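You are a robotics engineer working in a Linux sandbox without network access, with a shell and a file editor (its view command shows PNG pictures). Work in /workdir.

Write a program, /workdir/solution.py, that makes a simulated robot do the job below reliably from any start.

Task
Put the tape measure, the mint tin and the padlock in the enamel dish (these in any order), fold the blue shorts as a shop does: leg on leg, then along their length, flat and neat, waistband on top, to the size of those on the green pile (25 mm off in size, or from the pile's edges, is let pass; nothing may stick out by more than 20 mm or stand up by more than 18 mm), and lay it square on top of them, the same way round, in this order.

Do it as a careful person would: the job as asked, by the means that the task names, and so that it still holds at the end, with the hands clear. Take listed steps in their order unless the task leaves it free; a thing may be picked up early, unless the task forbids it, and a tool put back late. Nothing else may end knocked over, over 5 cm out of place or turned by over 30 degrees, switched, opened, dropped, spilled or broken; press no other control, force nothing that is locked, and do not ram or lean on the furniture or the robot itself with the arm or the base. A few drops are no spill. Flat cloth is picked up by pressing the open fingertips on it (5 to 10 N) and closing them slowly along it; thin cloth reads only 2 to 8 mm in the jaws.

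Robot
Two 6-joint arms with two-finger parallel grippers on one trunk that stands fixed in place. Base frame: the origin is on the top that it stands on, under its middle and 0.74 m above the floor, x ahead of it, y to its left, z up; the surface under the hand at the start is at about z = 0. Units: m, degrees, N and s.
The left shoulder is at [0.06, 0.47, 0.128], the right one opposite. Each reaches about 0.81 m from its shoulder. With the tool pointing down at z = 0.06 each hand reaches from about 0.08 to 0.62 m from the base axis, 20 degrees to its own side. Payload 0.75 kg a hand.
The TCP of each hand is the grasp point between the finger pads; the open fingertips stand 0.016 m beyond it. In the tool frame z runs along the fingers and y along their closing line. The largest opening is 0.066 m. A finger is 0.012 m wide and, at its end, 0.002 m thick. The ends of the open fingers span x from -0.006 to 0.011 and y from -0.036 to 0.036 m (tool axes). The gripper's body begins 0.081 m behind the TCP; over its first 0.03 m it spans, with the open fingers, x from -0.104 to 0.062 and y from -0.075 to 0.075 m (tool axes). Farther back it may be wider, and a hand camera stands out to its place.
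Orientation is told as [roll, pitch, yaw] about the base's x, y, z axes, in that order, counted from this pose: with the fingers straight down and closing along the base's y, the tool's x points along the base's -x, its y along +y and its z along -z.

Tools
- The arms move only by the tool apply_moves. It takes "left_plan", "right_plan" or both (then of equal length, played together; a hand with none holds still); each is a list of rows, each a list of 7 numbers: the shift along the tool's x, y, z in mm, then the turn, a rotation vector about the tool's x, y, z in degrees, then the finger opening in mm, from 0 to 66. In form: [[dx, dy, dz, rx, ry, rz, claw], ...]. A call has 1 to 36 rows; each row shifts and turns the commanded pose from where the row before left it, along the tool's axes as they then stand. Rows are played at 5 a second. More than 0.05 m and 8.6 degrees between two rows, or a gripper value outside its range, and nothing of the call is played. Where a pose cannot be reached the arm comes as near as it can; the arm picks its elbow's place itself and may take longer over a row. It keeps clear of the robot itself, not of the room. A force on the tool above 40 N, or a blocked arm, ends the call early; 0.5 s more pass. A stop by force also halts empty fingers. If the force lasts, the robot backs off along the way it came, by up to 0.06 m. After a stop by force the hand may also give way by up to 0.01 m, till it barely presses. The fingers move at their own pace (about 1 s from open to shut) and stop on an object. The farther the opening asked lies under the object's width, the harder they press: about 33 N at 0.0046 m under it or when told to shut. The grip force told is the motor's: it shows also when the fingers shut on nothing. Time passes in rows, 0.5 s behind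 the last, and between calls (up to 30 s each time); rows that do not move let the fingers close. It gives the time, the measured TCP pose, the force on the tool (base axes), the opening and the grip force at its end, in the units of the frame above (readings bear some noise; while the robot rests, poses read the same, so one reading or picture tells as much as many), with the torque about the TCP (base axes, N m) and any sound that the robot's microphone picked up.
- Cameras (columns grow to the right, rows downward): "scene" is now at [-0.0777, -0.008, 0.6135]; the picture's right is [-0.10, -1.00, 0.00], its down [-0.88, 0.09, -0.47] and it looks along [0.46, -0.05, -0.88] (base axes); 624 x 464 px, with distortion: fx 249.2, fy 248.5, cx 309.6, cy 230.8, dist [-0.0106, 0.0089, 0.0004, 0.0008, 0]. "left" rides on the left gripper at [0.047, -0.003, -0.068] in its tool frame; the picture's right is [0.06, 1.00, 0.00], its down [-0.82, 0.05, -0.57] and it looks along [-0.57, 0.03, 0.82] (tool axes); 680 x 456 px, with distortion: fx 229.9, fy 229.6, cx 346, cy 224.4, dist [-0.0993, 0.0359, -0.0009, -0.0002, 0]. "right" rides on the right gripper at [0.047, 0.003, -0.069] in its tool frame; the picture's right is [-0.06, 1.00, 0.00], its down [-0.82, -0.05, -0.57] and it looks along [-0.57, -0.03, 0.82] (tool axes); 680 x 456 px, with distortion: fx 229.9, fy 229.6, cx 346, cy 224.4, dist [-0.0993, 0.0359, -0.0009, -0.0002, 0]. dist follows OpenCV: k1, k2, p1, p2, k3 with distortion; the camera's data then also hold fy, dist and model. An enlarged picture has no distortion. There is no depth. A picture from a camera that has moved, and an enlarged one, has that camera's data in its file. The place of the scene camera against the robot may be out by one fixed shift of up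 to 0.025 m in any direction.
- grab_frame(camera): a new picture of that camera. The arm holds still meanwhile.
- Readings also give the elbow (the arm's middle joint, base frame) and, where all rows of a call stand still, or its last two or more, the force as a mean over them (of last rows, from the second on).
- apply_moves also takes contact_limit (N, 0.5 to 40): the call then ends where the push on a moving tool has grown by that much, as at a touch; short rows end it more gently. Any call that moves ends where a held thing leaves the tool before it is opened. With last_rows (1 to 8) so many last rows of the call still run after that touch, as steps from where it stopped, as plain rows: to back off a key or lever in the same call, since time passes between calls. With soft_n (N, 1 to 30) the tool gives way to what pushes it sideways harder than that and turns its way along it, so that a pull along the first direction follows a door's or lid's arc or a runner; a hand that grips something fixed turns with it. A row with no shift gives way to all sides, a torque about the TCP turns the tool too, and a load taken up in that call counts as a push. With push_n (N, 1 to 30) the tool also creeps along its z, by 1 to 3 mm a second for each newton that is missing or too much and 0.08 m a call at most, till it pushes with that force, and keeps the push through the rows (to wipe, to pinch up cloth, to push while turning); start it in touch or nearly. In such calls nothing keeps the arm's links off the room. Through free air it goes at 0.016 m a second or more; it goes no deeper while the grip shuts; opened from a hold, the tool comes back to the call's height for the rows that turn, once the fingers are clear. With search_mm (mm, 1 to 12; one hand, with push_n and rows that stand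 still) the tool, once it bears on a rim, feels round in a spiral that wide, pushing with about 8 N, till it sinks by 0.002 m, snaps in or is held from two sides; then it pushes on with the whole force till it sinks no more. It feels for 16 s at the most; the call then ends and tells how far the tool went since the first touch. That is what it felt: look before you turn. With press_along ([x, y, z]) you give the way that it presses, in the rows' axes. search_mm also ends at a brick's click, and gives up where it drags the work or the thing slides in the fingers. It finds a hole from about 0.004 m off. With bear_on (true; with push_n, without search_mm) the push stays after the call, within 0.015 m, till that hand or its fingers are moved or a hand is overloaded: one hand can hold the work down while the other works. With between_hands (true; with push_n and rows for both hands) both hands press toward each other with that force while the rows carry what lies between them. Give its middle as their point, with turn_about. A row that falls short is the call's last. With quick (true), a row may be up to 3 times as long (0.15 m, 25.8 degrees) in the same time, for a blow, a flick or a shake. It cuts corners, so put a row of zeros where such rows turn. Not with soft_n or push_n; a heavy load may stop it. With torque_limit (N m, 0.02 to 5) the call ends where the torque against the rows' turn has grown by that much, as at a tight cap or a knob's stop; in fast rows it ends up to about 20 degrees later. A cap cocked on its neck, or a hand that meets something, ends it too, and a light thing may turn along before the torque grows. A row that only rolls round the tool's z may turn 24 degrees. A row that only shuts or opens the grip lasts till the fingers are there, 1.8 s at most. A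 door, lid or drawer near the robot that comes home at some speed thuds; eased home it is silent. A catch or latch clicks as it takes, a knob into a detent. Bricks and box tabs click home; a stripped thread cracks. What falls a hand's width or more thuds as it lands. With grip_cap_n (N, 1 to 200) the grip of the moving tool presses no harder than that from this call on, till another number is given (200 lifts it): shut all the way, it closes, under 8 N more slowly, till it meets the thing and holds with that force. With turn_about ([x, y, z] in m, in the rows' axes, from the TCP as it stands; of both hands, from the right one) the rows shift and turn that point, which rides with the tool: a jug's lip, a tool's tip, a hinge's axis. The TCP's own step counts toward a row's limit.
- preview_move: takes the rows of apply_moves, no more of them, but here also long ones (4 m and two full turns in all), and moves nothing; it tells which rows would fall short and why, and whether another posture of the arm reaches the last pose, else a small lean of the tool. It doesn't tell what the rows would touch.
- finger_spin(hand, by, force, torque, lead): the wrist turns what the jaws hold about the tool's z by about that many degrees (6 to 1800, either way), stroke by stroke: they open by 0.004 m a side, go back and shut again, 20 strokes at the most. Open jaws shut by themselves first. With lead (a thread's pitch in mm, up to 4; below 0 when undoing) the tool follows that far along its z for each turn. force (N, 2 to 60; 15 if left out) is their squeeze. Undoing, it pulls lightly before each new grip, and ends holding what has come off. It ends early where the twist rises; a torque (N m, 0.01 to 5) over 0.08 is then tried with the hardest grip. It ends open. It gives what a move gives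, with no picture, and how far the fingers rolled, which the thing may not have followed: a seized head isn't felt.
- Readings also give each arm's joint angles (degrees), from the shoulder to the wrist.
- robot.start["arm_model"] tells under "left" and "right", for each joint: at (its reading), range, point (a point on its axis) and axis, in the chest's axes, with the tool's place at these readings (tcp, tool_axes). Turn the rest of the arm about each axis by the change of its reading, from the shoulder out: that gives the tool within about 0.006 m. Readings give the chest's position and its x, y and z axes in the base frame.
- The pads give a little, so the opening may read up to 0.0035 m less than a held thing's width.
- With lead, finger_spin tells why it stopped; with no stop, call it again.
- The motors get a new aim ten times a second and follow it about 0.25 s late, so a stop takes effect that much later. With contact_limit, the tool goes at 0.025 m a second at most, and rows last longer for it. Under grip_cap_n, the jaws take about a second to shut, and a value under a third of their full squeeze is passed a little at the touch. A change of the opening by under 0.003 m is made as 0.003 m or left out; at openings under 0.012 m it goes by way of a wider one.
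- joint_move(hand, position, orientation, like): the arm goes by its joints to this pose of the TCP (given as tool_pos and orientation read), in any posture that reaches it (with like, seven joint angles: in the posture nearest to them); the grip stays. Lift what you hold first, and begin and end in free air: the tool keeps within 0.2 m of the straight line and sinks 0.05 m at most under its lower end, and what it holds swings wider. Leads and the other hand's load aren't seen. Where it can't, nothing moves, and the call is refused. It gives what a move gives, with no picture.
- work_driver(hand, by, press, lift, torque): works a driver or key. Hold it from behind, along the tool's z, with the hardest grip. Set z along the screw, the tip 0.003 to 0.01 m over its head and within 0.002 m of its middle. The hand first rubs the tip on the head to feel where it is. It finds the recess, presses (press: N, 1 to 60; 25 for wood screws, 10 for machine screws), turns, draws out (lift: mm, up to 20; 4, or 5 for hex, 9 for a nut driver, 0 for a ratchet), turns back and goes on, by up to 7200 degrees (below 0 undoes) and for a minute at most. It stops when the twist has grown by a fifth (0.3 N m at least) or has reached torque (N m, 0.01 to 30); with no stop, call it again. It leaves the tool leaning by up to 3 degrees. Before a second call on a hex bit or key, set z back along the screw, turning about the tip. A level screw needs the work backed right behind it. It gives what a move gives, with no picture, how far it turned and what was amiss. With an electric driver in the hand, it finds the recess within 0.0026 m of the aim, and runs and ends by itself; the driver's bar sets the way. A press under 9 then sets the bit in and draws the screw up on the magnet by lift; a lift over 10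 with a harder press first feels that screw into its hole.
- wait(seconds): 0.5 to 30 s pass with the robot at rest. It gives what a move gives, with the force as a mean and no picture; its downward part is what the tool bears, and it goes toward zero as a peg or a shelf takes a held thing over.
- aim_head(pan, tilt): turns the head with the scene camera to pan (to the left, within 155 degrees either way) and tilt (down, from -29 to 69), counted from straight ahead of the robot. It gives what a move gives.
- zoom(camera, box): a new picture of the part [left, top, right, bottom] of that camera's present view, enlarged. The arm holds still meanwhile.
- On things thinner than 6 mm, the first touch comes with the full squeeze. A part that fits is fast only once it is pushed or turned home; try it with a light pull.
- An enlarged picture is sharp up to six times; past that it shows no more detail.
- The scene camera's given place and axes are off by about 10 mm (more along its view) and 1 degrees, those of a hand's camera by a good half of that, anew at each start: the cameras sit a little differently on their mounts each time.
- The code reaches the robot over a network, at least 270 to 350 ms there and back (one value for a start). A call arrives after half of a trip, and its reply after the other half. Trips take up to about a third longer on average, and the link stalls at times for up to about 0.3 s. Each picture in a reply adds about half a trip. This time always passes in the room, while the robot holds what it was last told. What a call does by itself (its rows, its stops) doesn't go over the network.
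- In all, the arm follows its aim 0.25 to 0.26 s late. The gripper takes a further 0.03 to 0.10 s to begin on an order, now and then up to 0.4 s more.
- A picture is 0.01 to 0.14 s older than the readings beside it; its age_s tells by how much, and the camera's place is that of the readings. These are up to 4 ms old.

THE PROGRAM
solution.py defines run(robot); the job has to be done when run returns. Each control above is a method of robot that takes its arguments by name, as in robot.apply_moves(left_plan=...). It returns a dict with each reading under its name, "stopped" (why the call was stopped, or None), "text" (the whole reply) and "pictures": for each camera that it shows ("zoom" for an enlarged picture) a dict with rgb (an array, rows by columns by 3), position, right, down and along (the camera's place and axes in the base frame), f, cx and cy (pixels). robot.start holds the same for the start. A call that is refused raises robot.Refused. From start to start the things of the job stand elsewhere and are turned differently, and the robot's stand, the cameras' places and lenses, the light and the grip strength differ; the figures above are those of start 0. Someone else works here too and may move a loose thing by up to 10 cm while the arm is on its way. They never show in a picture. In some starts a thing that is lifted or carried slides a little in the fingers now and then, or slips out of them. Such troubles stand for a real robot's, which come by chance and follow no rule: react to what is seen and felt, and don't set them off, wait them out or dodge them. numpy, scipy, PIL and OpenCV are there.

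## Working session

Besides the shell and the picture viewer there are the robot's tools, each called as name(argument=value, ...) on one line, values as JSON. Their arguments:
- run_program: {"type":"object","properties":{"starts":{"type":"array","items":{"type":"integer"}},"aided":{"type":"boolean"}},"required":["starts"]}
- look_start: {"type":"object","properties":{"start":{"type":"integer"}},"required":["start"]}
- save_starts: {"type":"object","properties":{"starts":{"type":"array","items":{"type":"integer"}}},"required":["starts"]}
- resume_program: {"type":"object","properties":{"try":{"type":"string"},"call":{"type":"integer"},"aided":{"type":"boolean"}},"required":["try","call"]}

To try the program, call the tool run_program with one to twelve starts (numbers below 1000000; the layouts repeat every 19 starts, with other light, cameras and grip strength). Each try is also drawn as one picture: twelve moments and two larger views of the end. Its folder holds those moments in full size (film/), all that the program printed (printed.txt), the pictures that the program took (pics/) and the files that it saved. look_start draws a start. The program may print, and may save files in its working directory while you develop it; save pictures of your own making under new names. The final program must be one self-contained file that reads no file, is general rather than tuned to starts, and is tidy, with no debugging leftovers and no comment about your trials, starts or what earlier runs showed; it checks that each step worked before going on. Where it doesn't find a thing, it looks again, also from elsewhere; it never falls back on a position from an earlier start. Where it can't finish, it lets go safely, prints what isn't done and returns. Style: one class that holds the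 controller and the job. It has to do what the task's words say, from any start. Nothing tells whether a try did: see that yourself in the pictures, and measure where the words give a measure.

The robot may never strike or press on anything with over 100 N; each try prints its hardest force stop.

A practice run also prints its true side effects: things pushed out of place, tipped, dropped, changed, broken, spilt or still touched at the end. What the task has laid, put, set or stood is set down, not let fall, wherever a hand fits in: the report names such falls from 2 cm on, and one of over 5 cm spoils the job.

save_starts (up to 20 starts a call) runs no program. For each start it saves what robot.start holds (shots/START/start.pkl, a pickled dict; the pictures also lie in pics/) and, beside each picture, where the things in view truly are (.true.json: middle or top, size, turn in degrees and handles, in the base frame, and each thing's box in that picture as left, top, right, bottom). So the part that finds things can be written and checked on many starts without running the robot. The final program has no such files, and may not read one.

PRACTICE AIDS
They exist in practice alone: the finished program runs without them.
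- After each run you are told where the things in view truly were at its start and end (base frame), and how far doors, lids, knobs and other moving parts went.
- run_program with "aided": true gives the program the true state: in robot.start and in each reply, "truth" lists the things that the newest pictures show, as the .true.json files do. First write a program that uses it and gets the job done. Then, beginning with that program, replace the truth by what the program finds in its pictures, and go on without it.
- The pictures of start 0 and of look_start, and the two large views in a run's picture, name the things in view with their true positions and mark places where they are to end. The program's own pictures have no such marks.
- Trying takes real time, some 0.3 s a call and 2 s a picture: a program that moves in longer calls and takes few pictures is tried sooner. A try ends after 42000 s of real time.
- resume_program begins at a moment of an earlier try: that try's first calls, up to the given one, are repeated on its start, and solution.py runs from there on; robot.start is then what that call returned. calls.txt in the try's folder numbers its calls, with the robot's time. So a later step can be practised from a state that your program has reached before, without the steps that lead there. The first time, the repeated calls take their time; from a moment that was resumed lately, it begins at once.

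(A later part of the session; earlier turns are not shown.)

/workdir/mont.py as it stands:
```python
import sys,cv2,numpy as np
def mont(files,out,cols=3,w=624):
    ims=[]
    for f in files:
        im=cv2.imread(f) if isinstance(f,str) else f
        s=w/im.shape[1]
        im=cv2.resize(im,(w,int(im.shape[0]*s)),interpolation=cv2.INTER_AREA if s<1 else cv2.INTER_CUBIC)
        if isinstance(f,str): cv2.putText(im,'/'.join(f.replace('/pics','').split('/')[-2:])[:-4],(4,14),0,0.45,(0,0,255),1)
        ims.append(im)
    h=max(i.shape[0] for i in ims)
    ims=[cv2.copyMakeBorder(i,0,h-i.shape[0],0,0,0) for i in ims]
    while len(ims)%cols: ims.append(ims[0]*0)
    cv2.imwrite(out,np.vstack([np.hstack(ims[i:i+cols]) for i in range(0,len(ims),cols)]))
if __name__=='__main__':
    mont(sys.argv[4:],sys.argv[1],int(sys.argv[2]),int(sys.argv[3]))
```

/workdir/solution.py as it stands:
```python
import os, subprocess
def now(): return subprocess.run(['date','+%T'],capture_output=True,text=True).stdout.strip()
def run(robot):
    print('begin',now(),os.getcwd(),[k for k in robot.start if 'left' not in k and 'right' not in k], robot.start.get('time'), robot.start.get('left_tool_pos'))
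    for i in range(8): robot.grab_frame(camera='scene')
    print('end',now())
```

```bash
cd /workdir; cat src/30_things.py; cat dev.py; cat build.sh; cat sol007.py
```

```text
    # ---- The small things ----

    @staticmethod
    def fit_box(pic, outline, size, radius, floor=0.0):
        """Middle, turn and misfit of the lying rounded box whose silhouette has this outline."""
        angles = np.arange(0, 360, 7.5)
        ways = heading(angles).T
        reach = np.minimum(*[(on_plane(pic, outline, floor + z) @ ways.T).max(0)
                             for z in (0.002, size[2] - 0.001)])
        fits = []
        for yaw in range(0, 180, 2):
            model = np.abs(heading(angles - yaw)).T @ (np.array(size[:2]) / 2 - radius) + radius
            middle = 2 * (reach - model) @ ways / len(ways)
            rest = reach - model - ways @ middle
            fits.append((np.hypot(rest.std(), 0.5 * rest.mean()), yaw, middle))
        misfit, yaw, middle = min(fits, key=lambda fit: fit[0])
        return middle, yaw, misfit

    @staticmethod
    def shackle_turn(pic, middle, yaw):
        """The padlock's turn, such that its shackle points a quarter turn further on."""
        patch = [(a, b) for a in np.linspace(-0.012, 0.012, 13) for b in np.linspace(0.026, 0.042, 9)]
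        colour = pic["rgb"].max(2) - pic["rgb"].min(2)
        detail = ndimage.gaussian_gradient_magnitude(pic["rgb"][..., 1], 1.0)
        detail[ndimage.maximum_filter(colour, 7) > 0.25] = 0

        def steel(turn):
            pixels = project(pic, [at(p, 0.008) for p in middle + turned(patch, turn)])
            return np.median(ndimage.map_coordinates(detail, pixels.T[::-1], order=1))

        return max((yaw + quarter for quarter in range(0, 360, 90)), key=steel)

    @staticmethod
    def inset(points, dish):
        """How far inside the dish's rim these points lie."""
        return (np.array(DISH_SIZE[:2]) / 2 - np.abs(turned(points - dish[0], -dish[1]))).min(-1)

    def boxes(self, pic, name, dish):
        """Matches for a thing outside the dish, the best first."""
        colour, size, radius = LOOKS[name]
        mask = colour_mask(pic["rgb"], colour)
        fits = []
        for outline in outlines(mask)[:30]:
            middle, yaw, misfit = self.fit_box(pic, outline, size, radius)
            inside = cv2.fillPoly(np.zeros_like(mask), [cv2.convexHull(outline)], 1) > 0
            labelled = mask[inside].mean() < 0.84
            if (0 < middle[0] < self.far_edge and abs(middle[1]) < 0.6 and misfit < 0.2 * size[0]
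                    and (colour != "yellow" or labelled == (name == "tape measure"))
                    and (dish is None or self.inset(middle, dish) < 0.014)):
                fits.append((middle, yaw, misfit / size[0]))
        return sorted(fits, key=lambda fit: fit[2])

    def locate(self, name, dish=None):
        """Search the table for a thing and measure its middle and turn in a close picture."""
        for attempt, (side, tolerance) in enumerate([(-0.28, 0.06), (-0.28, 0.2), (0.2, 0.2)]):
            if attempt == 1:
                self.step("right", (0.20, -0.58, 0.36))
            for rough, _, _ in self.boxes(self.look((0.38, side, 0), 0.30, 0.32), name, dish)[:2]:
                pic = self.look(at(rough, 0), 0.12, 0.12)
                for middle, yaw, misfit in self.boxes(pic, name, dish)[:1]:
                    if misfit < tolerance:
                        return middle, self.shackle_turn(pic, middle, yaw) if name == "padlock" else yaw
        for point in [(0.50, -0.35, 0.18), (0.50, -0.15, 0.18), (0.32, -0.18, 0.18), (0.34, -0.47, 0.18)]:
            self.step("right", point, self.natural("right", point, 5))
            pic = self.frame("right")
            for middle, yaw, _ in self.boxes(pic, name, dish)[:1]:
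                return middle, self.shackle_turn(pic, middle, yaw) if name == "padlock" else yaw
        raise Unfinished(f"the {name} was not found")

    def inspect_dish(self, last_yaw):
        """The dish's middle and turn, and the area that each colour covers in it."""
        middle, yaw = self.locate("dish")
        dish = middle, last_yaw + wrap(yaw - last_yaw, 180)
        pic = self.look(at(middle, 0), 0.12, 0.12)
        covered = {}
        for colour in ("yellow", "mint"):
            shapes = [on_plane(pic, outline, 0.015) for outline in outlines(colour_mask(pic["rgb"], colour))]
            covered[colour] = sum(area(s) for s in shapes if self.inset(s.mean(0), dish) > 0.014)
        return dish, covered

    def still_below(self, name, middle):
        """Whether the right hand's camera sees the thing where it was measured."""
        pic = self.frame("right")
        colour, size, radius = LOOKS[name]
        places = [self.fit_box(pic, outline, size, radius)[0]
                  for outline in outlines(colour_mask(pic["rgb"], colour))[:3]]
        return any(np.linalg.norm(place - middle) < 0.025 for place in places)

    def settle(self, hand, point):
        """Take out the sideways error that the joints' friction leaves; gives the shift."""
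        shift = at(point - self.pose(hand)[0], 0)
        self.step(hand, self.aim[hand][0] + shift)
        return at(self.aim[hand][0] - point, 0)

    def plan_grip(self, name, middle, yaw, dish, slot, slot_yaw):
        """The tool's axes for taking a thing and for setting it down."""
        out, slot_out = self.outward("right", middle), self.outward("right", slot)
        choices = []
        for extra in range(0, 360, 90 if name == "tape measure" else 180):
            take = out + wrap(yaw + 90 + extra - out)
            lean = self.lean_to_reach("right", at(middle, 0.055), take, 20)
            if lean is None:
                continue
            fingers = middle + np.outer([-0.036, 0.036], heading(take + 90))
            cost = 1e4 * max(0, 0.012 + self.inset(fingers, dish).max()) + 10 * abs(lean[1])
            for flip in [extra] if name == "padlock" else [0, 180]:
                put = slot_out + wrap(slot_yaw + 90 + flip - slot_out)
                choices.append((cost + max(abs(take - out), abs(put - slot_out)), take, put, *lean))
        if not choices:
            raise Unfinished(f"the {name} is out of reach")
        return min(choices)[1:]

    def carry_to_dish(self, name, middle, yaw, dish):
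        """One try at moving a thing to its place in the dish."""
        hand = "right"
        along, across, slot_yaw = SLOTS[name]
        slot = dish[0] + turned((along, across), dish[1])
        take, put, pitch, roll = self.plan_grip(name, middle, yaw, dish, slot, dish[1] + slot_yaw)
        opening = min(66, 1000 * LOOKS[name][1][0] + 22)
        grip = TIP + 0.003 + opening / 2000 * abs(np.sin(np.radians(roll)))
        high = grip + 0.040
        out = self.outward(hand, middle)
        nearer = -heading(out) * np.clip(0.05 - self.slack(hand, at(middle, 0.055), self.pitched(take, pitch, roll)), 0, 1)
        self.move({hand: (at(middle + 1.5 * nearer, 0.14), self.pitched((out + take) / 2, 0), opening)},
                  {hand: (at(middle + 0.5 * nearer, 0.10), self.pitched(take, pitch, roll), None)},
                  {hand: (at(middle, 0.055), None, None)})
        shift = self.settle(hand, at(middle, 0))
        if not self.still_below(name, middle):
            return
        if not self.step(hand, at(middle, grip) + shift, speed=0.06) or self.pose(hand)[0][2] > grip + 0.011:
            return
        self.step(hand, claw=0, rows=4)
        if self.width(hand) < 0.012:
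            self.step(hand, claw=opening)
            return
        carried = self.move({hand: (at(middle + 0.1 * nearer, high + 0.012), None, None), "speed": 0.1},
                            {hand: (at((middle + slot) / 2, high + 0.004), self.pitched((take + put) / 2, pitch), None)},
                            {hand: (at(slot, high), self.pitched(put, pitch), None), "speed": 0.12})
        if carried:
            shift = self.settle(hand, at(slot, 0))
            if self.width(hand) > 0.012:
                self.step(hand, at(slot, grip + DISH_FLOOR - 0.001) + shift, speed=0.06)
        self.step(hand, claw=1000 * self.width(hand) + 8, rows=2)

    def fill_dish(self):
        """Move each thing, again if need be, until it shows in the dish."""
        dish, covered = self.inspect_dish(0)
        for name in SLOTS:
            colour, size, _ = LOOKS[name]
            enough = covered[colour] + 0.6 * size[0] * size[1]
            for _ in range(6):
                self.carry_to_dish(name, *self.locate(name, dish), dish)
                self.park("right")
                dish, covered = self.inspect_dish(dish[1])
                if covered[colour] > enough:
                    break
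            else:
                raise Unfinished(f"the {name} could not be put in the dish")
        self.dish = dish

"""dev wrapper: logs calls, truth and method results"""
import sys, time, pickle, numpy as np, functools, traceback, os
np.set_printoptions(precision=4,suppress=True,linewidth=220,legacy='1.25')
from job import *
class Spy:
    def __init__(s,robot):
        s._r=robot; s.Refused=robot.Refused; s.start=robot.start; s.t0=time.time(); s.n=0; s.truth={}; s.f=open('calls.pkl','wb'); s.job=None; s.t=0
        s._truth(s.start)
    def _truth(s,r):
        for t in r.get('truth',[]):
            if t['name']!='folded green shorts' or t['centre'][2]>.016: s.truth[t['name']]=t
    def __getattr__(s,name):
        def call(**kw):
            r=getattr(s._r,name)(**kw); s.n+=1; s._truth(r); s.t=r.get('time',s.t)
            pics=sorted(p for p in os.listdir('pics') if p.endswith('png')) if r['pictures'] else []
            pickle.dump(dict(n=s.n,name=name,kw=kw,reply={k:v for k,v in r.items() if k!='pictures'},aim=dict(s.job.aim),command=dict(s.job.command),pic=pics[-1] if pics else None,cam=s.job.camera_error),s.f); s.f.flush()
            who=[f.name for f in traceback.extract_stack() if f.filename.endswith(('job.py','solution.py')) and f.name not in('move','play','step','look','frame')][-1]
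            if name=='apply_moves':
                for h in HANDS:
                    if h+'_plan' in kw:
                        p=np.array(r[h+'_tool_pos'])
                        log(f"#{s.n} {r['time']:.1f}|{time.time()-s.t0:.0f} {who} {h[0]} p={np.round(p,3)} e={np.round((p-s.job.aim[h][0])*1000)} F={r[h+'_contact_force']} w={r[h+'_grip_width']*1000:.1f}",r['stopped'] or '')
            elif pics:
                t=s.truth.get('blue shorts'); s.pic=pics[-1]
                log(f"#{s.n} {who} {pics[-1]}",(t['own_corners'],t['neck'],t['lies_open'],t['top_z']) if t and t['top_z']!=.089 else '')
            return r
        return call
LOG=None
def log(*a):
    global LOG
    LOG=LOG or open('log.txt','w'); print(*a,file=LOG,flush=True)
def trace(cls,*names):
    for n in names:
        def w(f,n=n):
            @functools.wraps(f)
            def g(self,*a,**k):
                r=f(self,*a,**k); log('  >',n,[x for x in a if isinstance(x,str)],str(r)[:300].replace('\n',' ')); return r
            return g
        setattr(cls,n,w(getattr(cls,n)))
def make(cls,robot):
    spy=Spy(robot); j=cls(spy); spy.job=j; j.start_no=int(os.getcwd().split('start')[-1].split('_')[0]); return j
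def calls(d):
    out=[]
    with open(d+'/calls.pkl','rb') as f:
        while True:
            try: out.append(pickle.load(f))
            except EOFError: return out
cd /workdir; cat src/*.py > job.py; python3 -c "import job"
import sys; sys.path.insert(0,'/workdir')
from dev import *
trace(Job,'locate','still_below','pinch')
def run(robot):
    j=make(Job,robot); k=[1,2,4,7,9,10,11,13,14,15,16,18].index(j.start_no)
    opening=(30,50)[k%2]; rows=(1,3)[k//2%2]; along=(90,0,90)[k//4]
    log('variant',opening,rows,along)
    j.calibrate(); j.fill_dish()
    pic,o=j.cloth_view(); c=on_plane(pic,o,.03).mean(0)
    g=c+[(-.05,0),(0,.05),(.03,0)][k%3]
    h='left'
    j.pinch({h:(at(g,.02),j.outward(h,g)+90)},50,1,4)
    for n in range(2):
        s=SIDE[h]; o2=OTHER[h]
        top=np.array([.2,.11*s,.73])
        wait=np.array([.2,-.3*s,.16])
        j.sweep({h:[(*j.aim[h][0][:2],.2),(.25,.11*s,.5),top],o2:[j.aim[o2][0]+(0,-.08*s,0),(j.aim[o2][0]+wait)/2,wait]})
        pic=j.frame('scene'); o=outlines(colour_mask(pic['rgb'],'blue'))[0]; j.frame(o2)
        low=on_plane(pic,o[np.argmax(o[:,1])],0)[0]; C=pic['position']
        zt=max(0,C[2]*(1-(top[0]-C[0])/(low[0]-C[0]))); L=top[2]-zt; log('hang',L)
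        j.sweep({h:[(.2,.02*s,min(L+.04,.62)) if L<.6 else (.26,.12*s,.66),(.45,.12*s,max(L-.22,.1))]})
        for t in range(2):
            pic,o=j.cloth_view(); X=on_plane(pic,o,0.003); d=unit(np.array([.2,0])-j.aim[h][0][:2])
            tip=X[np.argmax(X@d)]; r=np.linalg.norm(X-tip,axis=1); inward=unit(X[(r>.03)&(r<.06)].mean(0)-tip); log('tip',tip,bearing(inward))
            j.look(at(tip+.08*inward,0),.14,.14)
            if j.pinch({o2:(at(tip+.022*inward,.002),bearing(inward)+along)},opening,rows): break
            j.step(o2,wait,j.reaching(o2,wait)); opening,rows=50,4
        else: return
        j.frame(o2)
        if n==0:
            j.step(h,claw=50); h=o2
    j.sweep({h:[(*j.aim[h][0][:2],max(j.aim[h][0][2],.25)),(.3,.2*SIDE[h],.55),(.38,.29*SIDE[h],.58)] for h in HANDS})
    j.frame('scene')
    j.sweep({h:[(.58,.29*SIDE[h],.52),(.5,.29*SIDE[h],.35),(.3,.28*SIDE[h],.13),(.23,.27*SIDE[h],.06)] for h in HANDS})
    j.move({h:(None,None,40) for h in HANDS}); j.park(*HANDS); j.cloth_view()
```

```bash
cd /workdir; cat sim/cloth.py sim/fake.py sim/u1.py
```

```text
"""Local stand-in for the shorts (XPBD), for trying motions cheaply."""
import numpy as np,cv2,pickle
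from jit import jit
f32=lambda a:np.ascontiguousarray(a,np.float32); i32=lambda a:np.ascontiguousarray(a,np.int32)
v4=lambda a:f32(np.c_[a,np.zeros(len(a))])
@jit
def near(P:'V',n:'i',Q:'V',m:'i',same:'i',r:'v',head:'I',nxt:'I',out:'I',cap:'i'):
    for i in range(32768): head[i]=-1
    for i in range(m):
        c=(Q[i]+4.)/r; h=(int(X(c))&31)+32*(int(Y(c))&31)+1024*(int(Z(c))&31); nxt[i]=head[h]; head[h]=i
    k=0; r2=r*r
    for i in range(n):
        p=P[i]; c=(p+4.)/r; cx=int(X(c)); cy=int(Y(c)); cz=int(Z(c)); lo=-1
        if same==1: lo=i
        for a in range(cx-1,cx+2):
            for b in range(cy-1,cy+2):
                for d in range(cz-1,cz+2):
                    j=head[(a&31)+32*(b&31)+1024*(d&31)]
                    while j>lo:
                        e=Q[j]-p
                        if dot(e,e)<r2 and k<cap: out[2*k]=i; out[2*k+1]=j; k+=1
                        j=nxt[j]
    return k
@jit
def contacts(x:'V',vel:'V',T:'I',E:'I',A:'I',na:'i',B:'I',nb:'i',reach:'v',ahead:'v',CI:'I',CW:'V',CN:'V',A2:'I',B2:'I',cnt:'I',cap:'i'):
    k=0; k2=0
    for q in range(na):
        i=A[2*q]; t=3*A[2*q+1]; a=T[t]; b=T[t+1]; c=T[t+2]
        if i==a or i==b or i==c or k>=cap: continue
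        e=x[b]-x[a]; f=x[c]-x[a]; p=x[i]-x[a]; ee=dot(e,e); ef=dot(e,f); ff=dot(f,f); pe=dot(p,e); pf=dot(p,f); D=1./(ee*ff-ef*ef+1e-14)
        u=max((pe*ff-pf*ef)*D,0.); w=max((pf*ee-pe*ef)*D,0.); s=1./max(u+w,1.); u*=s; w*=s
        d=p-u*e-w*f; L=sqrt(dot(d,d))+1e-9; rv=vel[i]-vel[a]
        if L<reach+ahead*sqrt(dot(rv,rv)):
            A2[2*k2]=i; A2[2*k2+1]=A[2*q+1]; k2+=1
            CI[4*k]=i; CI[4*k+1]=a; CI[4*k+2]=b; CI[4*k+3]=c; CW[k]=vec(1.,u+w-1.,-u,-w); CN[k]=d/L; k+=1
    cnt[0]=k2; k2=0
    for q in range(nb):
        t=2*B[2*q]; i=E[t]; a=E[t+1]; t=2*B[2*q+1]; b=E[t]; c=E[t+1]
        if i==b or i==c or a==b or a==c or k>=cap: continue
        e=x[a]-x[i]; f=x[c]-x[b]; p=x[i]-x[b]; ee=dot(e,e); ef=dot(e,f); ff=dot(f,f); pe=dot(p,e); pf=dot(p,f)
        u=min(max((ef*pf-pe*ff)/(ee*ff-ef*ef+1e-12),0.),1.); w=min(max((ef*u+pf)/ff,0.),1.); u=min(max((ef*w-pe)/ee,0.),1.)
        d=p+u*e-w*f; L=sqrt(dot(d,d))+1e-9; rv=.5*(vel[i]+vel[a]-vel[b]-vel[c])
        if L<reach+ahead*sqrt(dot(rv,rv)):
            B2[2*k2]=B[2*q]; B2[2*k2+1]=B[2*q+1]; k2+=1
            if u>.04 and u<.96 and w>.04 and w<.96:
                CI[4*k]=i; CI[4*k+1]=a; CI[4*k+2]=b; CI[4*k+3]=c; CW[k]=vec(1.-u,u,w-1.,-w); CN[k]=d/L; k+=1
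    cnt[1]=k2
    return k
@jit
def advance(x:'V',vel:'V',old:'V',im:'F',n:'i',E:'I',L0:'F',ne:'i',H:'I',K:'F',nh:'i',CI:'I',CW:'V',CN:'V',nc:'i',steps:'i',dt:'v',thick:'v',mu:'v',mut:'v',drag:'v',soft:'v',visc:'v',box:'V',nbox:'i'):
    g=vec(0.,0.,-9.81,0.)*dt
    for st in range(steps):
        for q in range(nh):
            a=H[4*q]; b=H[4*q+1]; c=H[4*q+2]; i=H[4*q+3]
            ac=x[a]-x[c]; ai=x[a]-x[i]; bc=x[b]-x[c]; bi=x[b]-x[i]; e=x[i]-x[c]
            n1=cross(ac,ai); n2=cross(bi,bc); q1=dot(n1,n1)+1e-10; q2=dot(n2,n2)+1e-10; le=sqrt(dot(e,e)); e=e/le
            s=sqrt(max(.5-.5*dot(n1,n2)/sqrt((q1-1e-10)*(q2-1e-10)+1e-24),0.)); s=s*(2.+s*s*s)
            if dot(cross(n1,n2),e)<0.: s=-s
            s*=K[q]*dt; n1*=s/q1; n2*=s/q2
            vel[a]+=le*n1*im[a]; vel[b]+=le*n2*im[b]; vel[c]+=(dot(ai,e)*n1+dot(bi,e)*n2)*im[c]; vel[i]-=(dot(ac,e)*n1+dot(bc,e)*n2)*im[i]
        for i in range(n):
            old[i]=x[i]
            if im[i]>0.: vel[i]=vel[i]*(1.-drag*dt)+g
            x[i]+=vel[i]*dt
        for it in range(2):
            for q in range(ne):
                a=E[2*q]; b=E[2*q+1]; e=x[a]-x[b]; s=1.-L0[q]/sqrt(dot(e,e))
                s=max(s,0.)+soft*min(s,0.)+.3*min(s+.12,0.)
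                e=(e*s+visc*(e-old[a]+old[b]))/(im[a]+im[b]+1e-6); x[a]-=e*im[a]; x[b]+=e*im[b]
            for q in range(nc):
                i=CI[4*q]; a=CI[4*q+1]; b=CI[4*q+2]; c=CI[4*q+3]; w=CW[q]; nn=CN[q]
                d=X(w)*x[i]+Y(w)*x[a]+Z(w)*x[b]+W(w)*x[c]; pen=thick-dot(d,nn)
                if pen>0.:
                    d-=X(w)*old[i]+Y(w)*old[a]+Z(w)*old[b]+W(w)*old[c]; s=dot(d,nn); pen=max(min(pen,.00015-s),0.); d-=s*nn
                    wi=w*vec(im[i],im[a],im[b],im[c]); s=w*wi
                    d=(pen*nn-d*min(1.,mu*pen/sqrt(dot(d,d)+1e-18)))/(X(s)+Y(s)+Z(s)+W(s)+.02)
                    x[i]+=X(wi)*d; x[a]+=Y(wi)*d; x[b]+=Z(wi)*d; x[c]+=W(wi)*d
            for q in range(nbox):
                mid=box[3*q]; half=box[3*q+1]; ax=box[3*q+2]; ay=vec(-Y(ax),X(ax),0.,0.); rad=W(half); top=Z(mid+half)+rad
                for i in range(n):
                    if Z(x[i])<top and im[i]>0.:
                        d=x[i]-mid; d=vec(dot(d,ax),dot(d,ay),Z(d),0.); d-=min(max(d,-half),half); le=sqrt(dot(d,d))+1e-9; pen=min(rad-le,.003)
                        if pen>0.:
                            nn=(X(d)*ax+Y(d)*ay+vec(0.,0.,Z(d),0.))/le; d=x[i]-old[i]; d-=dot(d,nn)*nn
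                            x[i]+=pen*nn-d*min(1.,mut*pen/sqrt(dot(d,d)+1e-18))
        for i in range(n): vel[i]=(x[i]-old[i])/dt
@jit
def raster(P:'V',T:'I',nt:'i',wd:'i',ht:'i',out:'V'):
    for t in range(nt):
        a=P[T[3*t]]; b=P[T[3*t+1]]; c=P[T[3*t+2]]; lo=min(a,min(b,c)); hi=min(max(a,max(b,c)),vec(float(wd-1),float(ht-1),1e9,0.))
        if Z(lo)<=0.: continue
        lo=max(lo,0.); e=b-a; f=c-a; D=1./(X(e)*Y(f)-Y(e)*X(f)+1e-12)
        for y in range(int(Y(lo)),int(Y(hi))+1):
            py=float(y)-Y(a)
            for i in range(int(X(lo)),int(X(hi))+1):
                px=float(i)-X(a); u=(px*Y(f)-py*X(f))*D; w=(X(e)*py-Y(e)*px)*D
                if u>=0. and w>=0. and u+w<=1.:
                    z=Z(a+u*e+w*f)
                    if z>Z(out[y*wd+i]): out[y*wd+i]=vec(u,w,z,float(t))
SIDE_V=[0,.04,.085,.16,.22,.28,.36,.485]; SIDE_U=[.19,.19,.213,.243,.261,.276,.289,.303]; RISE=.29; LEN=.485; GAP=.05
side=lambda v:np.interp(v,SIDE_V,SIDE_U); inner=lambda v:np.interp(v,[RISE,LEN],[0,GAP])
def mesh(h):
    vs=np.r_[np.linspace(0,RISE,round(RISE/h/.87)+1),np.linspace(RISE,LEN,round((LEN-RISE)/h/.87)+1)[1:]]
    ids={}; P=[]; T=[]; rng=np.random.default_rng(0)
    for lay in(0,1):
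        for sg in(1,-1):
            rows=[]
            for r,v in enumerate(vs):
                a,b=inner(v),side(v); u=np.arange(.5*((r+lay)%2)*h,1,h); u=np.r_[a,u[(u>a+.45*h)&(u<b-.5*h)],b]
                for _ in range(2): u[1:-1]=.5*u[1:-1]+.25*(u[2:]+u[:-2])
                row=[]
                for k,uu in enumerate(u):
                    seam=k==len(u)-1 or (k==0 and v>=RISE-1e-9); key=(round(sg*uu,5)+0.,round(v,5),.5 if seam else lay)
                    if key not in ids: ids[key]=len(P); P.append((key[0],v+(0<r<len(vs)-1 and 0<k<len(u)-1)*rng.uniform(-.1,.1)*h,key[2]))
                    row.append((uu,ids[key]))
                rows.append(row)
            for A,B in zip(rows,rows[1:]):
                i=j=0
                while i<len(A)-1 or j<len(B)-1:
                    if j==len(B)-1 or(i<len(A)-1 and abs(A[i+1][0]-B[j][0])<abs(B[j+1][0]-A[i][0])): t=[A[i][1],A[i+1][1],B[j][1]]; i+=1
                    else: t=[A[i][1],B[j+1][1],B[j][1]]; j+=1
                    T.append(t if (sg>0)==(lay==1) else t[::-1])
    return np.array(P),np.array(T)
class Cloth:
    def __init__(s,h=.019,c=.022,seam=0,mu=.6,mut=.5,drag=1.5,thick=.002):
        P,T=mesh(h); s.uv=P[:,:2]; s.layer=P[:,2]; s.T=i32(T); s.n=len(P); s.h=h; s.mu,s.mut,s.drag,s.thick=mu,mut,drag,thick
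        opp={}
        for a,b,d in T: opp[a,b]=d; opp[b,d]=a; opp[d,a]=b
        E=sorted({(min(k),max(k)) for k in opp}); s.E=i32(np.random.default_rng(0).permutation(E)); s.L0=f32(np.linalg.norm(s.uv[s.E[:,0]]-s.uv[s.E[:,1]],axis=1))
        s.H=i32([(opp[a,b],opp[b,a],a,b) for a,b in E if (a,b) in opp and (b,a) in opp]); U=s.uv[s.H]
        cr=lambda a,b:abs(a[:,0]*b[:,1]-a[:,1]*b[:,0])/2; e=U[:,3]-U[:,2]; A=cr(U[:,0]-U[:,2],e)+cr(U[:,1]-U[:,2],e)
        U=s.uv[T]; s.area=cr(U[:,1]-U[:,0],U[:,2]-U[:,0]).sum()
        s.K=f32(9.81*c**3*(e**2).sum(1)/A/(s.area/s.n)*np.where((s.layer[s.H[:,2:]]==.5).all(1),seam,1))
        s.cap=400000; z=lambda n:np.zeros(n,np.int32); s.buf=[z(2*s.cap) for _ in range(6)]; s.head=z(32768); s.nxt=z(len(E)); s.cnt=z(2)
        s.CI=z(4*s.cap); s.CW=np.zeros((s.cap,4),np.float32); s.CN=s.CW.copy(); s.old=np.zeros((s.n,4),np.float32)
        s.scene(); s.flat((.12,0),0)
    def scene(s,far=.62,pile=(.36,.5,0),dish=(.3,-.33,90)):
        s.far,s.pile,s.dish=far,pile,dish; B=[]
        def add(c,half,yaw,r): B.extend([[*c,0],[*(np.array(half)-r+.001),r],[np.cos(np.radians(yaw)),np.sin(np.radians(yaw)),0,0]])
        add((far-.6,0,-.03),(.6,1,.03),0,.015); t=np.radians(pile[2]); M=np.array([[np.cos(t),-np.sin(t)],[np.sin(t),np.cos(t)]])
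        add((*(pile[:2]+M@[.037,0]),0),(.102,.15,.032),pile[2],.012); add((*(pile[:2]+M@[0,-.056]),0),(.139,.096,.032),pile[2],.012); add((*dish[:2],0),(.062,.08,.025),dish[2],.012)
        s.box=f32(B)
    def flat(s,at,yaw):
        t=np.radians(yaw); u,v=s.uv.T
        s.put(np.c_[at[0]+v*np.cos(t)-u*np.sin(t),at[1]+v*np.sin(t)+u*np.cos(t),.002+.004*s.layer])
    def put(s,x): s.x=v4(x[:,:3]); s.v=s.x*0; s.im=np.ones(s.n,np.float32); s.held={}; s.quiet=0
    def grab(s,name,p,R,ids):
        s.held[name]=(ids,(s.x[ids,:3]-p)@R); s.im[ids]=0; s.quiet=0
    def drop(s,name):
        s.held.pop(name,0); s.im[:]=1; s.quiet=0
        for ids,_ in s.held.values(): s.im[ids]=0
    def tick(s,poses={}):
        """20 ms"""
        for k,(ids,loc) in s.held.items():
            p,R=poses[k]; s.v[ids,:3]=(p+loc@R.T-s.x[ids,:3])/.02
            if abs(s.v[ids]).max(initial=0)>1e-3: s.quiet=0
        if s.quiet>10: return
        x=s.x; A,B,A2,B2,A3,B3=s.buf; x0=x.copy()
        na=near(x,s.n,f32(x[s.T].mean(1)),len(s.T),0,s.h*1.15,s.head,s.nxt,A,s.cap); m=f32(x[s.E].mean(1)); nb=near(m,len(m),m,len(m),1,s.h*1.15,s.head,s.nxt,B,s.cap)
        contacts(x,s.v,s.T,s.E,A,na,B,nb,s.thick+.002,.03,s.CI,s.CW,s.CN,A2,B2,s.cnt,s.cap); na,nb=map(int,s.cnt)
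        for _ in range(5):
            nc=contacts(x,s.v,s.T,s.E,A2,na,B2,nb,s.thick+.0005,.006,s.CI,s.CW,s.CN,A3,B3,s.cnt,s.cap)
            advance(x,s.v,s.old,s.im,s.n,s.E,s.L0,len(s.E),s.H,s.K,len(s.H),s.CI,s.CW,s.CN,nc,3,.004/3,s.thick,s.mu,s.mut,s.drag,.02,.01,s.box,len(s.box)//3)
        s.nc=nc; s.quiet=s.quiet+1 if np.percentile(abs(x-x0).max(1),99)<.0002 else 0
    def point(s,u,v): return s.x[np.argsort(np.linalg.norm(s.uv-(u,v),axis=1))[0],:3]
def texture(u,v):
    u=abs(u); line=lambda d,w=.0009:np.exp(-.5*(d/w)**2); trip=lambda d:line(d)+line(abs(d)-.005)
    return 1-.08*np.minimum(1,(line(v-.015)+trip(v-.045))*(np.sin(u*250)>-.5)+line(v-LEN+.016)+(v>.045)*(v<RISE)*line(u-.003))
def render(c,pos,axes,f,centre,size,extra=(),debug=False):
    W,H=size; X=c.x[:,:3].astype(float); V=[X]; T=[c.T]; col=[]; n=c.n
    for v,t,k in extra: V.append(v); T.append(t+n); n+=len(v); col+=[k]*len(t)
    V=np.vstack(V); T=i32(np.vstack(T)); L=(V-pos)@axes.T; iz=np.where(L[:,2]>.02,1/np.maximum(L[:,2],.02),-1)
    out=np.zeros((H*W,4),np.float32); raster(v4(np.c_[L[:,:2]*iz[:,None]*f+centre,iz]),T,len(T),W,H,out)
    gy,gx=np.mgrid[:H,:W]; ray=np.c_[(gx.ravel()-centre[0])/f,(gy.ravel()-centre[1])/f,np.ones(W*H)]@axes; t=-(pos[2]+.003)/np.minimum(ray[:,2],-1e-6)
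    tab=pos[0]+t*ray[:,0]<c.far; im=np.where(tab[:,None],[[215,210,200]],[[130,105,75]]).astype(np.float32)
    hit=(out[:,2]>0)&(~tab|(out[:,2]>1/t)); tid=out[:,3].astype(int); N=np.cross(V[T[:,1]]-V[T[:,0]],V[T[:,2]]-V[T[:,0]]); N/=np.linalg.norm(N,axis=1)[:,None]+1e-12
    light=np.array([.45,.4,.8]); m=hit&(tid>=len(c.T))
    if m.any(): im[m]=np.array(col)[tid[m]-len(c.T)]*(.5+.6*abs(N[tid[m]]@light))[:,None]
    m=hit&(tid<len(c.T)); w=np.c_[1-out[m,0]-out[m,1],out[m,:2]][...,None]; tri=T[tid[m]]; VN=np.zeros_like(X)
    for k in range(3): np.add.at(VN,c.T[:,k],N[:len(c.T)])
    nn=(np.where((c.layer[tri]==.5)[...,None],6*N[tid[m]][:,None],VN[tri])*w).sum(1); nn/=np.linalg.norm(nn,axis=1)[:,None]+1e-9; nn*=-np.sign((N[tid[m]]*ray[m]).sum(1))[:,None]
    uv=(c.uv[tri]*w).sum(1); base=np.tile([75.,110,160],(len(uv),1))
    if debug: base[uv[:,0]<0]=(110,150,190); base[uv[:,1]<.04]+=(110,20,-60); base[uv[:,1]>LEN-.02]+=(0,80,-60)
    im[m]=base*((.5+.62*np.maximum(nn@light,-.2))*texture(*uv.T))[:,None]; im=im.reshape(H,W,3)
    dep=np.where(hit,1/np.maximum(out[:,2],1e-3),np.minimum(t,3)).reshape(H,W).astype(np.float32)
    im*=1-np.clip((dep-cv2.GaussianBlur(dep,(0,0),1.5))*(150 if debug else 60),0,.5 if debug else .25)[...,None]
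    return np.clip(im,0,255).astype(np.uint8)
def prism(poly,z0,z1):
    n=len(poly); V=np.r_[np.c_[poly,np.full(n,z1)],np.c_[poly,np.full(n,z0)],[[*np.mean(poly,0),z1]]]
    return V,np.array([t for i in range(n) for j in[(i+1)%n] for t in([i,j,2*n],[i,j,n+i],[j,n+j,n+i])])
def props(c):
    def place(P,q): t=np.radians(q[2]); return np.array(P)@np.array([[np.cos(t),np.sin(t)],[-np.sin(t),np.cos(t)]])+q[:2]
    return [(*prism(place([(-.139,-.153),(.139,-.153),(.139,.123),(-.06,.15),(-.066,.057),(-.1,.04),(-.139,.04)],c.pile),0,.032),(125,132,80)),
            (*prism(place([(-.062,-.08),(.062,-.08),(.062,.08),(-.062,.08)],c.dish),0,.023),(150,30,25)),
            (*prism([(.055*np.cos(a),.055*np.sin(a)) for a in np.arange(0,6.28,.4)],0,.02),(50,50,55))]
def view(c,eye=None,at=(.35,.1,0),span=.8,size=(480,400)):
    at=np.array(at,float); eye=at+(-1e-3,0,3) if eye is None else np.array(eye,float); z=at-eye; d=np.linalg.norm(z); z/=d; r=np.cross(z,[0,0,1]); r/=np.linalg.norm(r)
    return render(c,eye,np.array([r,np.cross(z,r),z]),size[0]*d/span,np.array(size)/2,size,props(c),True)[...,::-1].copy()
class Hands:
    """bare point grippers"""
    def __init__(s,c): s.c=c; s.p={}
    def grab(s,k,xy,r=.017):
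        d=np.linalg.norm(s.c.x[:,:len(xy)]-xy,axis=1); ids=np.nonzero(d<max(r,d.min()+.003))[0]; s.p[k]=(np.array([*xy[:2],s.c.x[ids,2].min()],float),np.zeros(3)); s.c.grab(k,s.p[k][0],np.eye(3),ids)
    def drop(s,*ks):
        for k in ks or list(s.p): s.c.drop(k); s.p.pop(k)
    def go(s,speed=.2,T=0,**to):
        from scipy.spatial.transform import Rotation as Rot
        a=dict(s.p); b={k:(np.array(to[k][:3],float),np.radians(np.r_[to[k][3:],0,0,0][:3]) if len(to[k])>3 else a[k][1]) if k in to else a[k] for k in a}
        n=int(max([T]+[np.linalg.norm(b[k][0]-a[k][0])/speed for k in a]+[abs(b[k][1]-a[k][1]).max()/.9 for k in a])/.02)+1
        for t in np.linspace(0,1,n+1)[1:]: s.c.tick({k:(a[k][0]+t*(b[k][0]-a[k][0]),Rot.from_euler('zyx',a[k][1]+t*(b[k][1]-a[k][1])).as_matrix()) for k in a})
        s.p=b
"""Stand-in robot over the local cloth model."""
import sys,json; sys.path[:0]=['/workdir','/workdir/sim']
from cloth import *
import cloth as CL
from job import *
from mont import mont
cv2.setNumThreads(1)
LAY={int(k):v for k,v in json.load(open('/workdir/layouts.json')).items() if v['pile']}
CAM=json.load(open('/workdir/runs/007_start9/pics/019_scene.json'))
def boxmesh(p,R,lo,hi):
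    V,T=prism([(lo[0],lo[1]),(hi[0],lo[1]),(hi[0],hi[1]),(lo[0],hi[1])],lo[2],hi[2]); return p+V@R.T,np.r_[T,[[4,5,6],[4,6,7]]],(45,45,50)
def rod(a,b,r):
    z=unit(b-a); x=unit(np.cross(z,[.01,.02,1])); return boxmesh(a,np.c_[x,np.cross(z,x),z],(-r,-r,0),(r,r,distance(a,b)))
BODY=np.array([(x,y,-.081) for x in np.linspace(-.104,.062,6) for y in np.linspace(-.075,.075,5) if abs(y)<.04 or abs(x)<.04])
class Fake:
    class Refused(Exception): pass
    def __init__(s,layout,seed=0,**kw):
        s.rng=np.random.default_rng(seed); L=LAY[layout]; s.c=Cloth(**kw); s.c.scene(L['far'] or .605,tuple(L['pile']),tuple(L['dish'])); s.L=L
        s.t=0; s.notes=[]; s.claw={h:66. for h in HANDS}; s.layers={h:0 for h in HANDS}; s.uv={}; s.film=[]; s.slip=None; s.noise=.002
        j=Job.__new__(Job); s.P={h:j.rest_pose(h)[:2] for h in HANDS}; s.start=s.reply(); s.off={h:s.rng.normal(0,s.noise,3)*(1,1,0) for h in HANDS}
    def job(s,cls=Job):
        j=cls(s); j.overview=j.frame('scene'); j.far_edge=s.c.far; d=s.c.dish; j.dish=(np.array(d[:2]),d[2]+90); p=s.c.pile
        j.pile=(p[:2]-turned((.139,.155),p[2]),p[2]); return j
    def note(s,m):
        if not any(n.split(' ',1)[1]==m and s.t-float(n.split()[0])<4 for n in s.notes): s.notes.append(f'{s.t:.0f} {m}')
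    def reply(s,stopped=None,text=''):
        r=dict(stopped=stopped,text=text,time=s.t,pictures={})
        for h in HANDS:
            p,R=s.P[h]; r[h+'_tool_pos']=list(p); r[h+'_orientation']=list(Rot.from_matrix(R@FINGERS_DOWN).as_euler('xyz',degrees=True))
            r[h+'_grip_width']=max(s.claw[h]/1000,.0013*s.layers[h]); r[h+'_contact_force']=[0,0,0]
        return r
    def tips(s): return {h:(p+TIP*R[:,2]+s.off[h],R) for h,(p,R) in s.P.items()}
    def idle(s,T):
        for _ in range(int(T/.02)): s.c.tick(s.tips())
        s.t+=T
    def ground(s,p):
        q=s.c.pile; return .032 if depth_in(placed(FOLDED-(.139,.155),(np.array(q[:2]),q[2])),p)>-.003 else .025 if Job.inset(p[:2],(np.array(s.c.dish[:2]),s.c.dish[2]+90))>0 else 0. if p[0]<s.c.far else -.7
    def links(s,h):
        p,R=s.P[h]; q=Job.joints(h,p,R); return SHOULDER[h],SHOULDER[h]+UPPER_ARM*np.r_[np.sin(q[1])*heading(np.degrees(q[0])),np.cos(q[1])],p-WRIST*R[:,2],p-.09*R[:,2]
    def check(s):
        text=''; pts={}
        for h in HANDS:
            p,R=s.P[h]; q=np.degrees(Job.joints(h,p,R))
            if Job.slack(h,p,R)<-.011: s.note(h+' out of reach'); text='out of reach'
            if q[4]>126 or q[1]>81.2: s.note(f'{h} joint limit {"bend" if q[4]>126 else "lift"}')
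            if abs(wrap(q[3]+q[5]))>150 and abs(q[3])<90: s.note(h+' roll limit')
            B=p+BODY@R.T
            if any(b[2]<s.ground(b)+.003 for b in B[B[:,2]<.04]): s.note(h+' body hits ground')
            t=p+TIP*R[:,2]
            if t[2]<s.ground(t)-.004: s.note(h+' tip hits ground')
            L=s.links(h); A=np.vstack([np.linspace(a,b,8) for a,b in zip(L,L[1:])]); pts[h]=np.r_[np.c_[A,np.full(len(A),.035)],np.c_[B,np.full(len(B),.012)],[[*t,.01]]]
            if (distance(pts[h][:,:2],0)-pts[h][:,3]).min()<.04: s.note(h+' near post')
        a,b=pts.values()
        if (distance(a[:,None,:3],b[None,:,:3])-a[:,3:]-b[:,3]).min()<.005: s.note('arms collide')
        return text
    def grasp(s,h,opening):
        c=s.c; p,R=s.tips()[h]; d=c.x[:,:3]-p; y=unit(R[:2,1]); a=d[:,:2]@y; b=d[:,:2]@turned(y,90)
        cand=np.nonzero((abs(a)<max(.014,opening*.0004))&(abs(b)<.013)&(d[:,2]>-.012)&(c.im>0))[0]; cand=cand[np.argsort(np.hypot(a[cand],.6*b[cand]))]; groups=[]
        for i in cand:
            g=[g for g in groups if distance(c.uv[g[0]],c.uv[i])<.042 and c.layer[g[0]]==c.layer[i] and (np.sign(c.uv[g[0],0])*np.sign(c.uv[i,0])>=0)]
            if not g: groups.append([i])
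            elif len(g[0])<2: g[0].append(i)
        groups=sorted(groups,key=lambda g:-c.x[g[0],2])[:10]; s.layers[h]=max(sum(c.layer[g[0]]!=.5 for g in groups),len(groups)>0)
        if groups:
            ids=np.concatenate(groups); c.grab(h,p,R,ids); s.uv[h]=sorted({(int(round(c.uv[g[0],0]*25))*4,int(round(c.uv[g[0],1]*25))*4) for g in groups})
    def apply_moves(s,left_plan=None,right_plan=None,push_n=None,**kw):
        plans={h:p for h,p in zip(HANDS,(left_plan,right_plan)) if p}; text=''; s.idle(.16); opening=dict(s.claw); stopped=None
        if push_n:
            for h in plans:
                p,R=s.P[h]; t=p+TIP*R[:,2]; s.P[h]=(p+R[:,2]*min(.08,(t[2]-s.ground(t)-.004)/-R[2,2]),R)
            s.t+=1.5
        for rows in zip(*plans.values()):
            A=dict(s.P)
            for r in rows:
                if np.linalg.norm(r[:3])>50 or np.linalg.norm(r[3:6])>8.6 or not 0<=r[6]<=66: raise s.Refused(str(r))
            for t in np.arange(1,11)/10:
                for h,r in zip(plans,rows): s.P[h]=(A[h][0]+A[h][1]@r[:3]*t/1000,A[h][1]@Rot.from_rotvec(np.array(r[3:6])*t,degrees=True).as_matrix())
                s.c.tick(s.tips())
            s.t+=.2; text=s.check() or text
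            for h,r in zip(plans,rows):
                if r[6]<3<=s.claw[h]: s.grasp(h,opening[h])
                if r[6]>8 and s.layers[h]: s.c.drop(h); s.layers[h]=0
                s.claw[h]=r[6]
            if len(s.c.held)==2:
                c=s.c; st=distance(c.x[c.E[:,0]],c.x[c.E[:,1]])/c.L0; k=np.sort(st)[-25]
                if k>1.10: s.note('taut')
                if k>1.25: s.note('OVERSTRETCH'); s.slip=(0,'left')
            if s.slip and s.t>s.slip[0] and s.layers[s.slip[1]] and s.P[s.slip[1]][0][2]>.06:
                s.c.drop(s.slip[1]); s.layers[s.slip[1]]=0; s.slip=None; stopped='the held thing left the tool'; break
        s.idle(.66); r=s.reply(stopped,text)
        if push_n:
            for h in plans: r[h+'_tool_pos']=list(s.P[h][0]-.005*s.P[h][1][:,2])
        return r
    def shot(s,name,f,centre,size):
        s.idle(.16); ex=props(s.c)
        for h in HANDS:
            p,R=s.P[h]; L=s.links(h); ex+=[rod(a,b,.028) for a,b in zip(L,L[1:])]+[boxmesh(p,R,(-.04,-.075,-.11),(.06,.075,-.081)),boxmesh(p,R,(-.007,-.008-s.claw[h]/2000,-.081),(.009,.008+s.claw[h]/2000,.012))]
        rgb=render(s.c,np.array(CAM['position']),np.array([CAM[k] for k in('right','down','along')]),f,centre,size,ex)
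        rgb=np.clip(rgb+s.rng.normal(0,1.5,(*rgb.shape[:2],1)),0,255).astype(np.uint8); s.idle(.3); r=s.reply()
        r['pictures'][name]={k:np.array(CAM[k]) for k in('position','right','down','along')}|dict(rgb=rgb,f=f,cx=centre[0],cy=centre[1]); s.last=rgb; return r
    def grab_frame(s,camera): return s.shot(camera,CAM['f'],np.array([CAM['cx'],CAM['cy']]),(624,464))
    def zoom(s,camera,box):
        w,h=box[2]-box[0],box[3]-box[1]; k=min(624/w,464/h); return s.shot('zoom',CAM['f']*k,(np.array([CAM['cx'],CAM['cy']])-box[:2])*k,(int(w*k),int(h*k)))
    def snap(s,text='',y=.03,span=.85):
        im=view(s.c,at=(.36,y,0),span=span,size=(400,290))
        for i,t in enumerate(f'{s.t:.0f}s {text}'.split('\n')): cv2.putText(im,t,(3,13+14*i),0,.45,(255,255,255) if i==0 else (0,0,200))
        s.film.append(im)
    def heap(s,seed):
        import os; f=f'/workdir/sim/heaps/{seed}.npy'; c=s.c
        if not os.path.exists(f):
            g=np.random.default_rng(seed); keep=c.far,c.pile,c.dish; c.scene(.9,(5,5,0),(5,-5,0)); c.flat((0.1,0),0); H=Hands(c)
            p=c.x[g.integers(c.n),:2] if seed%2 else c.point(g.normal(0,.05),g.normal(.25,.04))[:2]; H.grab('a',p); H.go(.5,a=(.3,0,.75)); H.go(T=1)
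            H.go(.4,a=(*g.normal((.3,0),.03),.2)); H.drop(); H.go(T=1.5); os.makedirs('/workdir/sim/heaps',exist_ok=True); x=c.x[:,:3].copy(); x[:,:2]=turned(x[:,:2]-x[:,:2].mean(0),g.uniform(0,360)); np.save(f,x); c.scene(*keep)
        c.put(np.load(f)+at(s.L['heap'],.001))
from fake import *
from multiprocessing import Pool
import traceback
def run(k):
    r=Fake(list(LAY)[k%len(LAY)],k); r.heap(k); j=r.job(); r.snap(str(k)); out='-'
    try:
        for n in range(8):
            edge=j.survey(); place,mis=fit_shape(edge,FLAT)
            if n: r.snap(f'fit {mis:.3f}\nL{r.uv.get("left")}\nR{r.uv.get("right")}')
            if mis<.035: out=n; break
            if n==7: break
            try: j.spread(edge)
            except Setback as e: r.note(str(e)); j.set_down()
    except Exception: traceback.print_exc()
    print(k,out,round(r.t),r.notes,flush=True)
    return r.film+[r.film[0]*0]*(8-len(r.film))
mont(sum(Pool(2).map(run,range(int(sys.argv[1]),int(sys.argv[2])),1),[]),'/workdir/v/a.png',8,250)
```

View /workdir/start0/pics/000_scene.png

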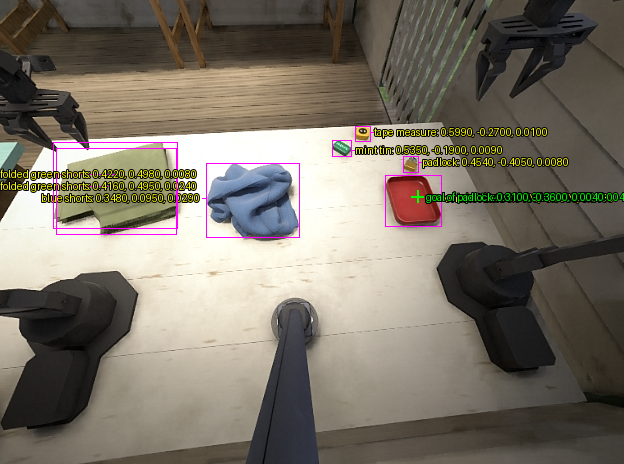

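```bash
cd /workdir; ls runs; ls -la v | tail -20; ps aux | grep python | head
```

```text
002_start0
003_start0
004_start0
004_start13
004_start4
004_start6
005_start0
005_start1
005_start10
005_start11
005_start13
005_start17
005_start18
005_start3
005_start4
005_start5
005_start6
005_start7
006_start1
006_start10
006_start13
006_start15
006_start18
006_start2
006_start7
006_start9
007_start1
007_start10
007_start11
007_start13
007_start14
007_start15
007_start16
007_start18
007_start2
007_start4
007_start7
007_start9
008_start9
009_start9
total 9000
drwxr-xr-x  2 agent agent    4096 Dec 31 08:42 .
drwxr-xr-x 10 agent agent    4096 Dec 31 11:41 ..
-rw-r--r--  1 agent agent  670733 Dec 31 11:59 a.png
-rw-r--r--  1 agent agent 2494446 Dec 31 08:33 m0.png
-rw-r--r--  1 agent agent 2660296 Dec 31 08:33 m12.png
-rw-r--r--  1 agent agent  828837 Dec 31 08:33 m18.png
-rw-r--r--  1 agent agent 2544902 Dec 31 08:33 m6.png
agent     3876  0.0  0.0   4320  2632 ?        S    12:12   0:00 grep python
```

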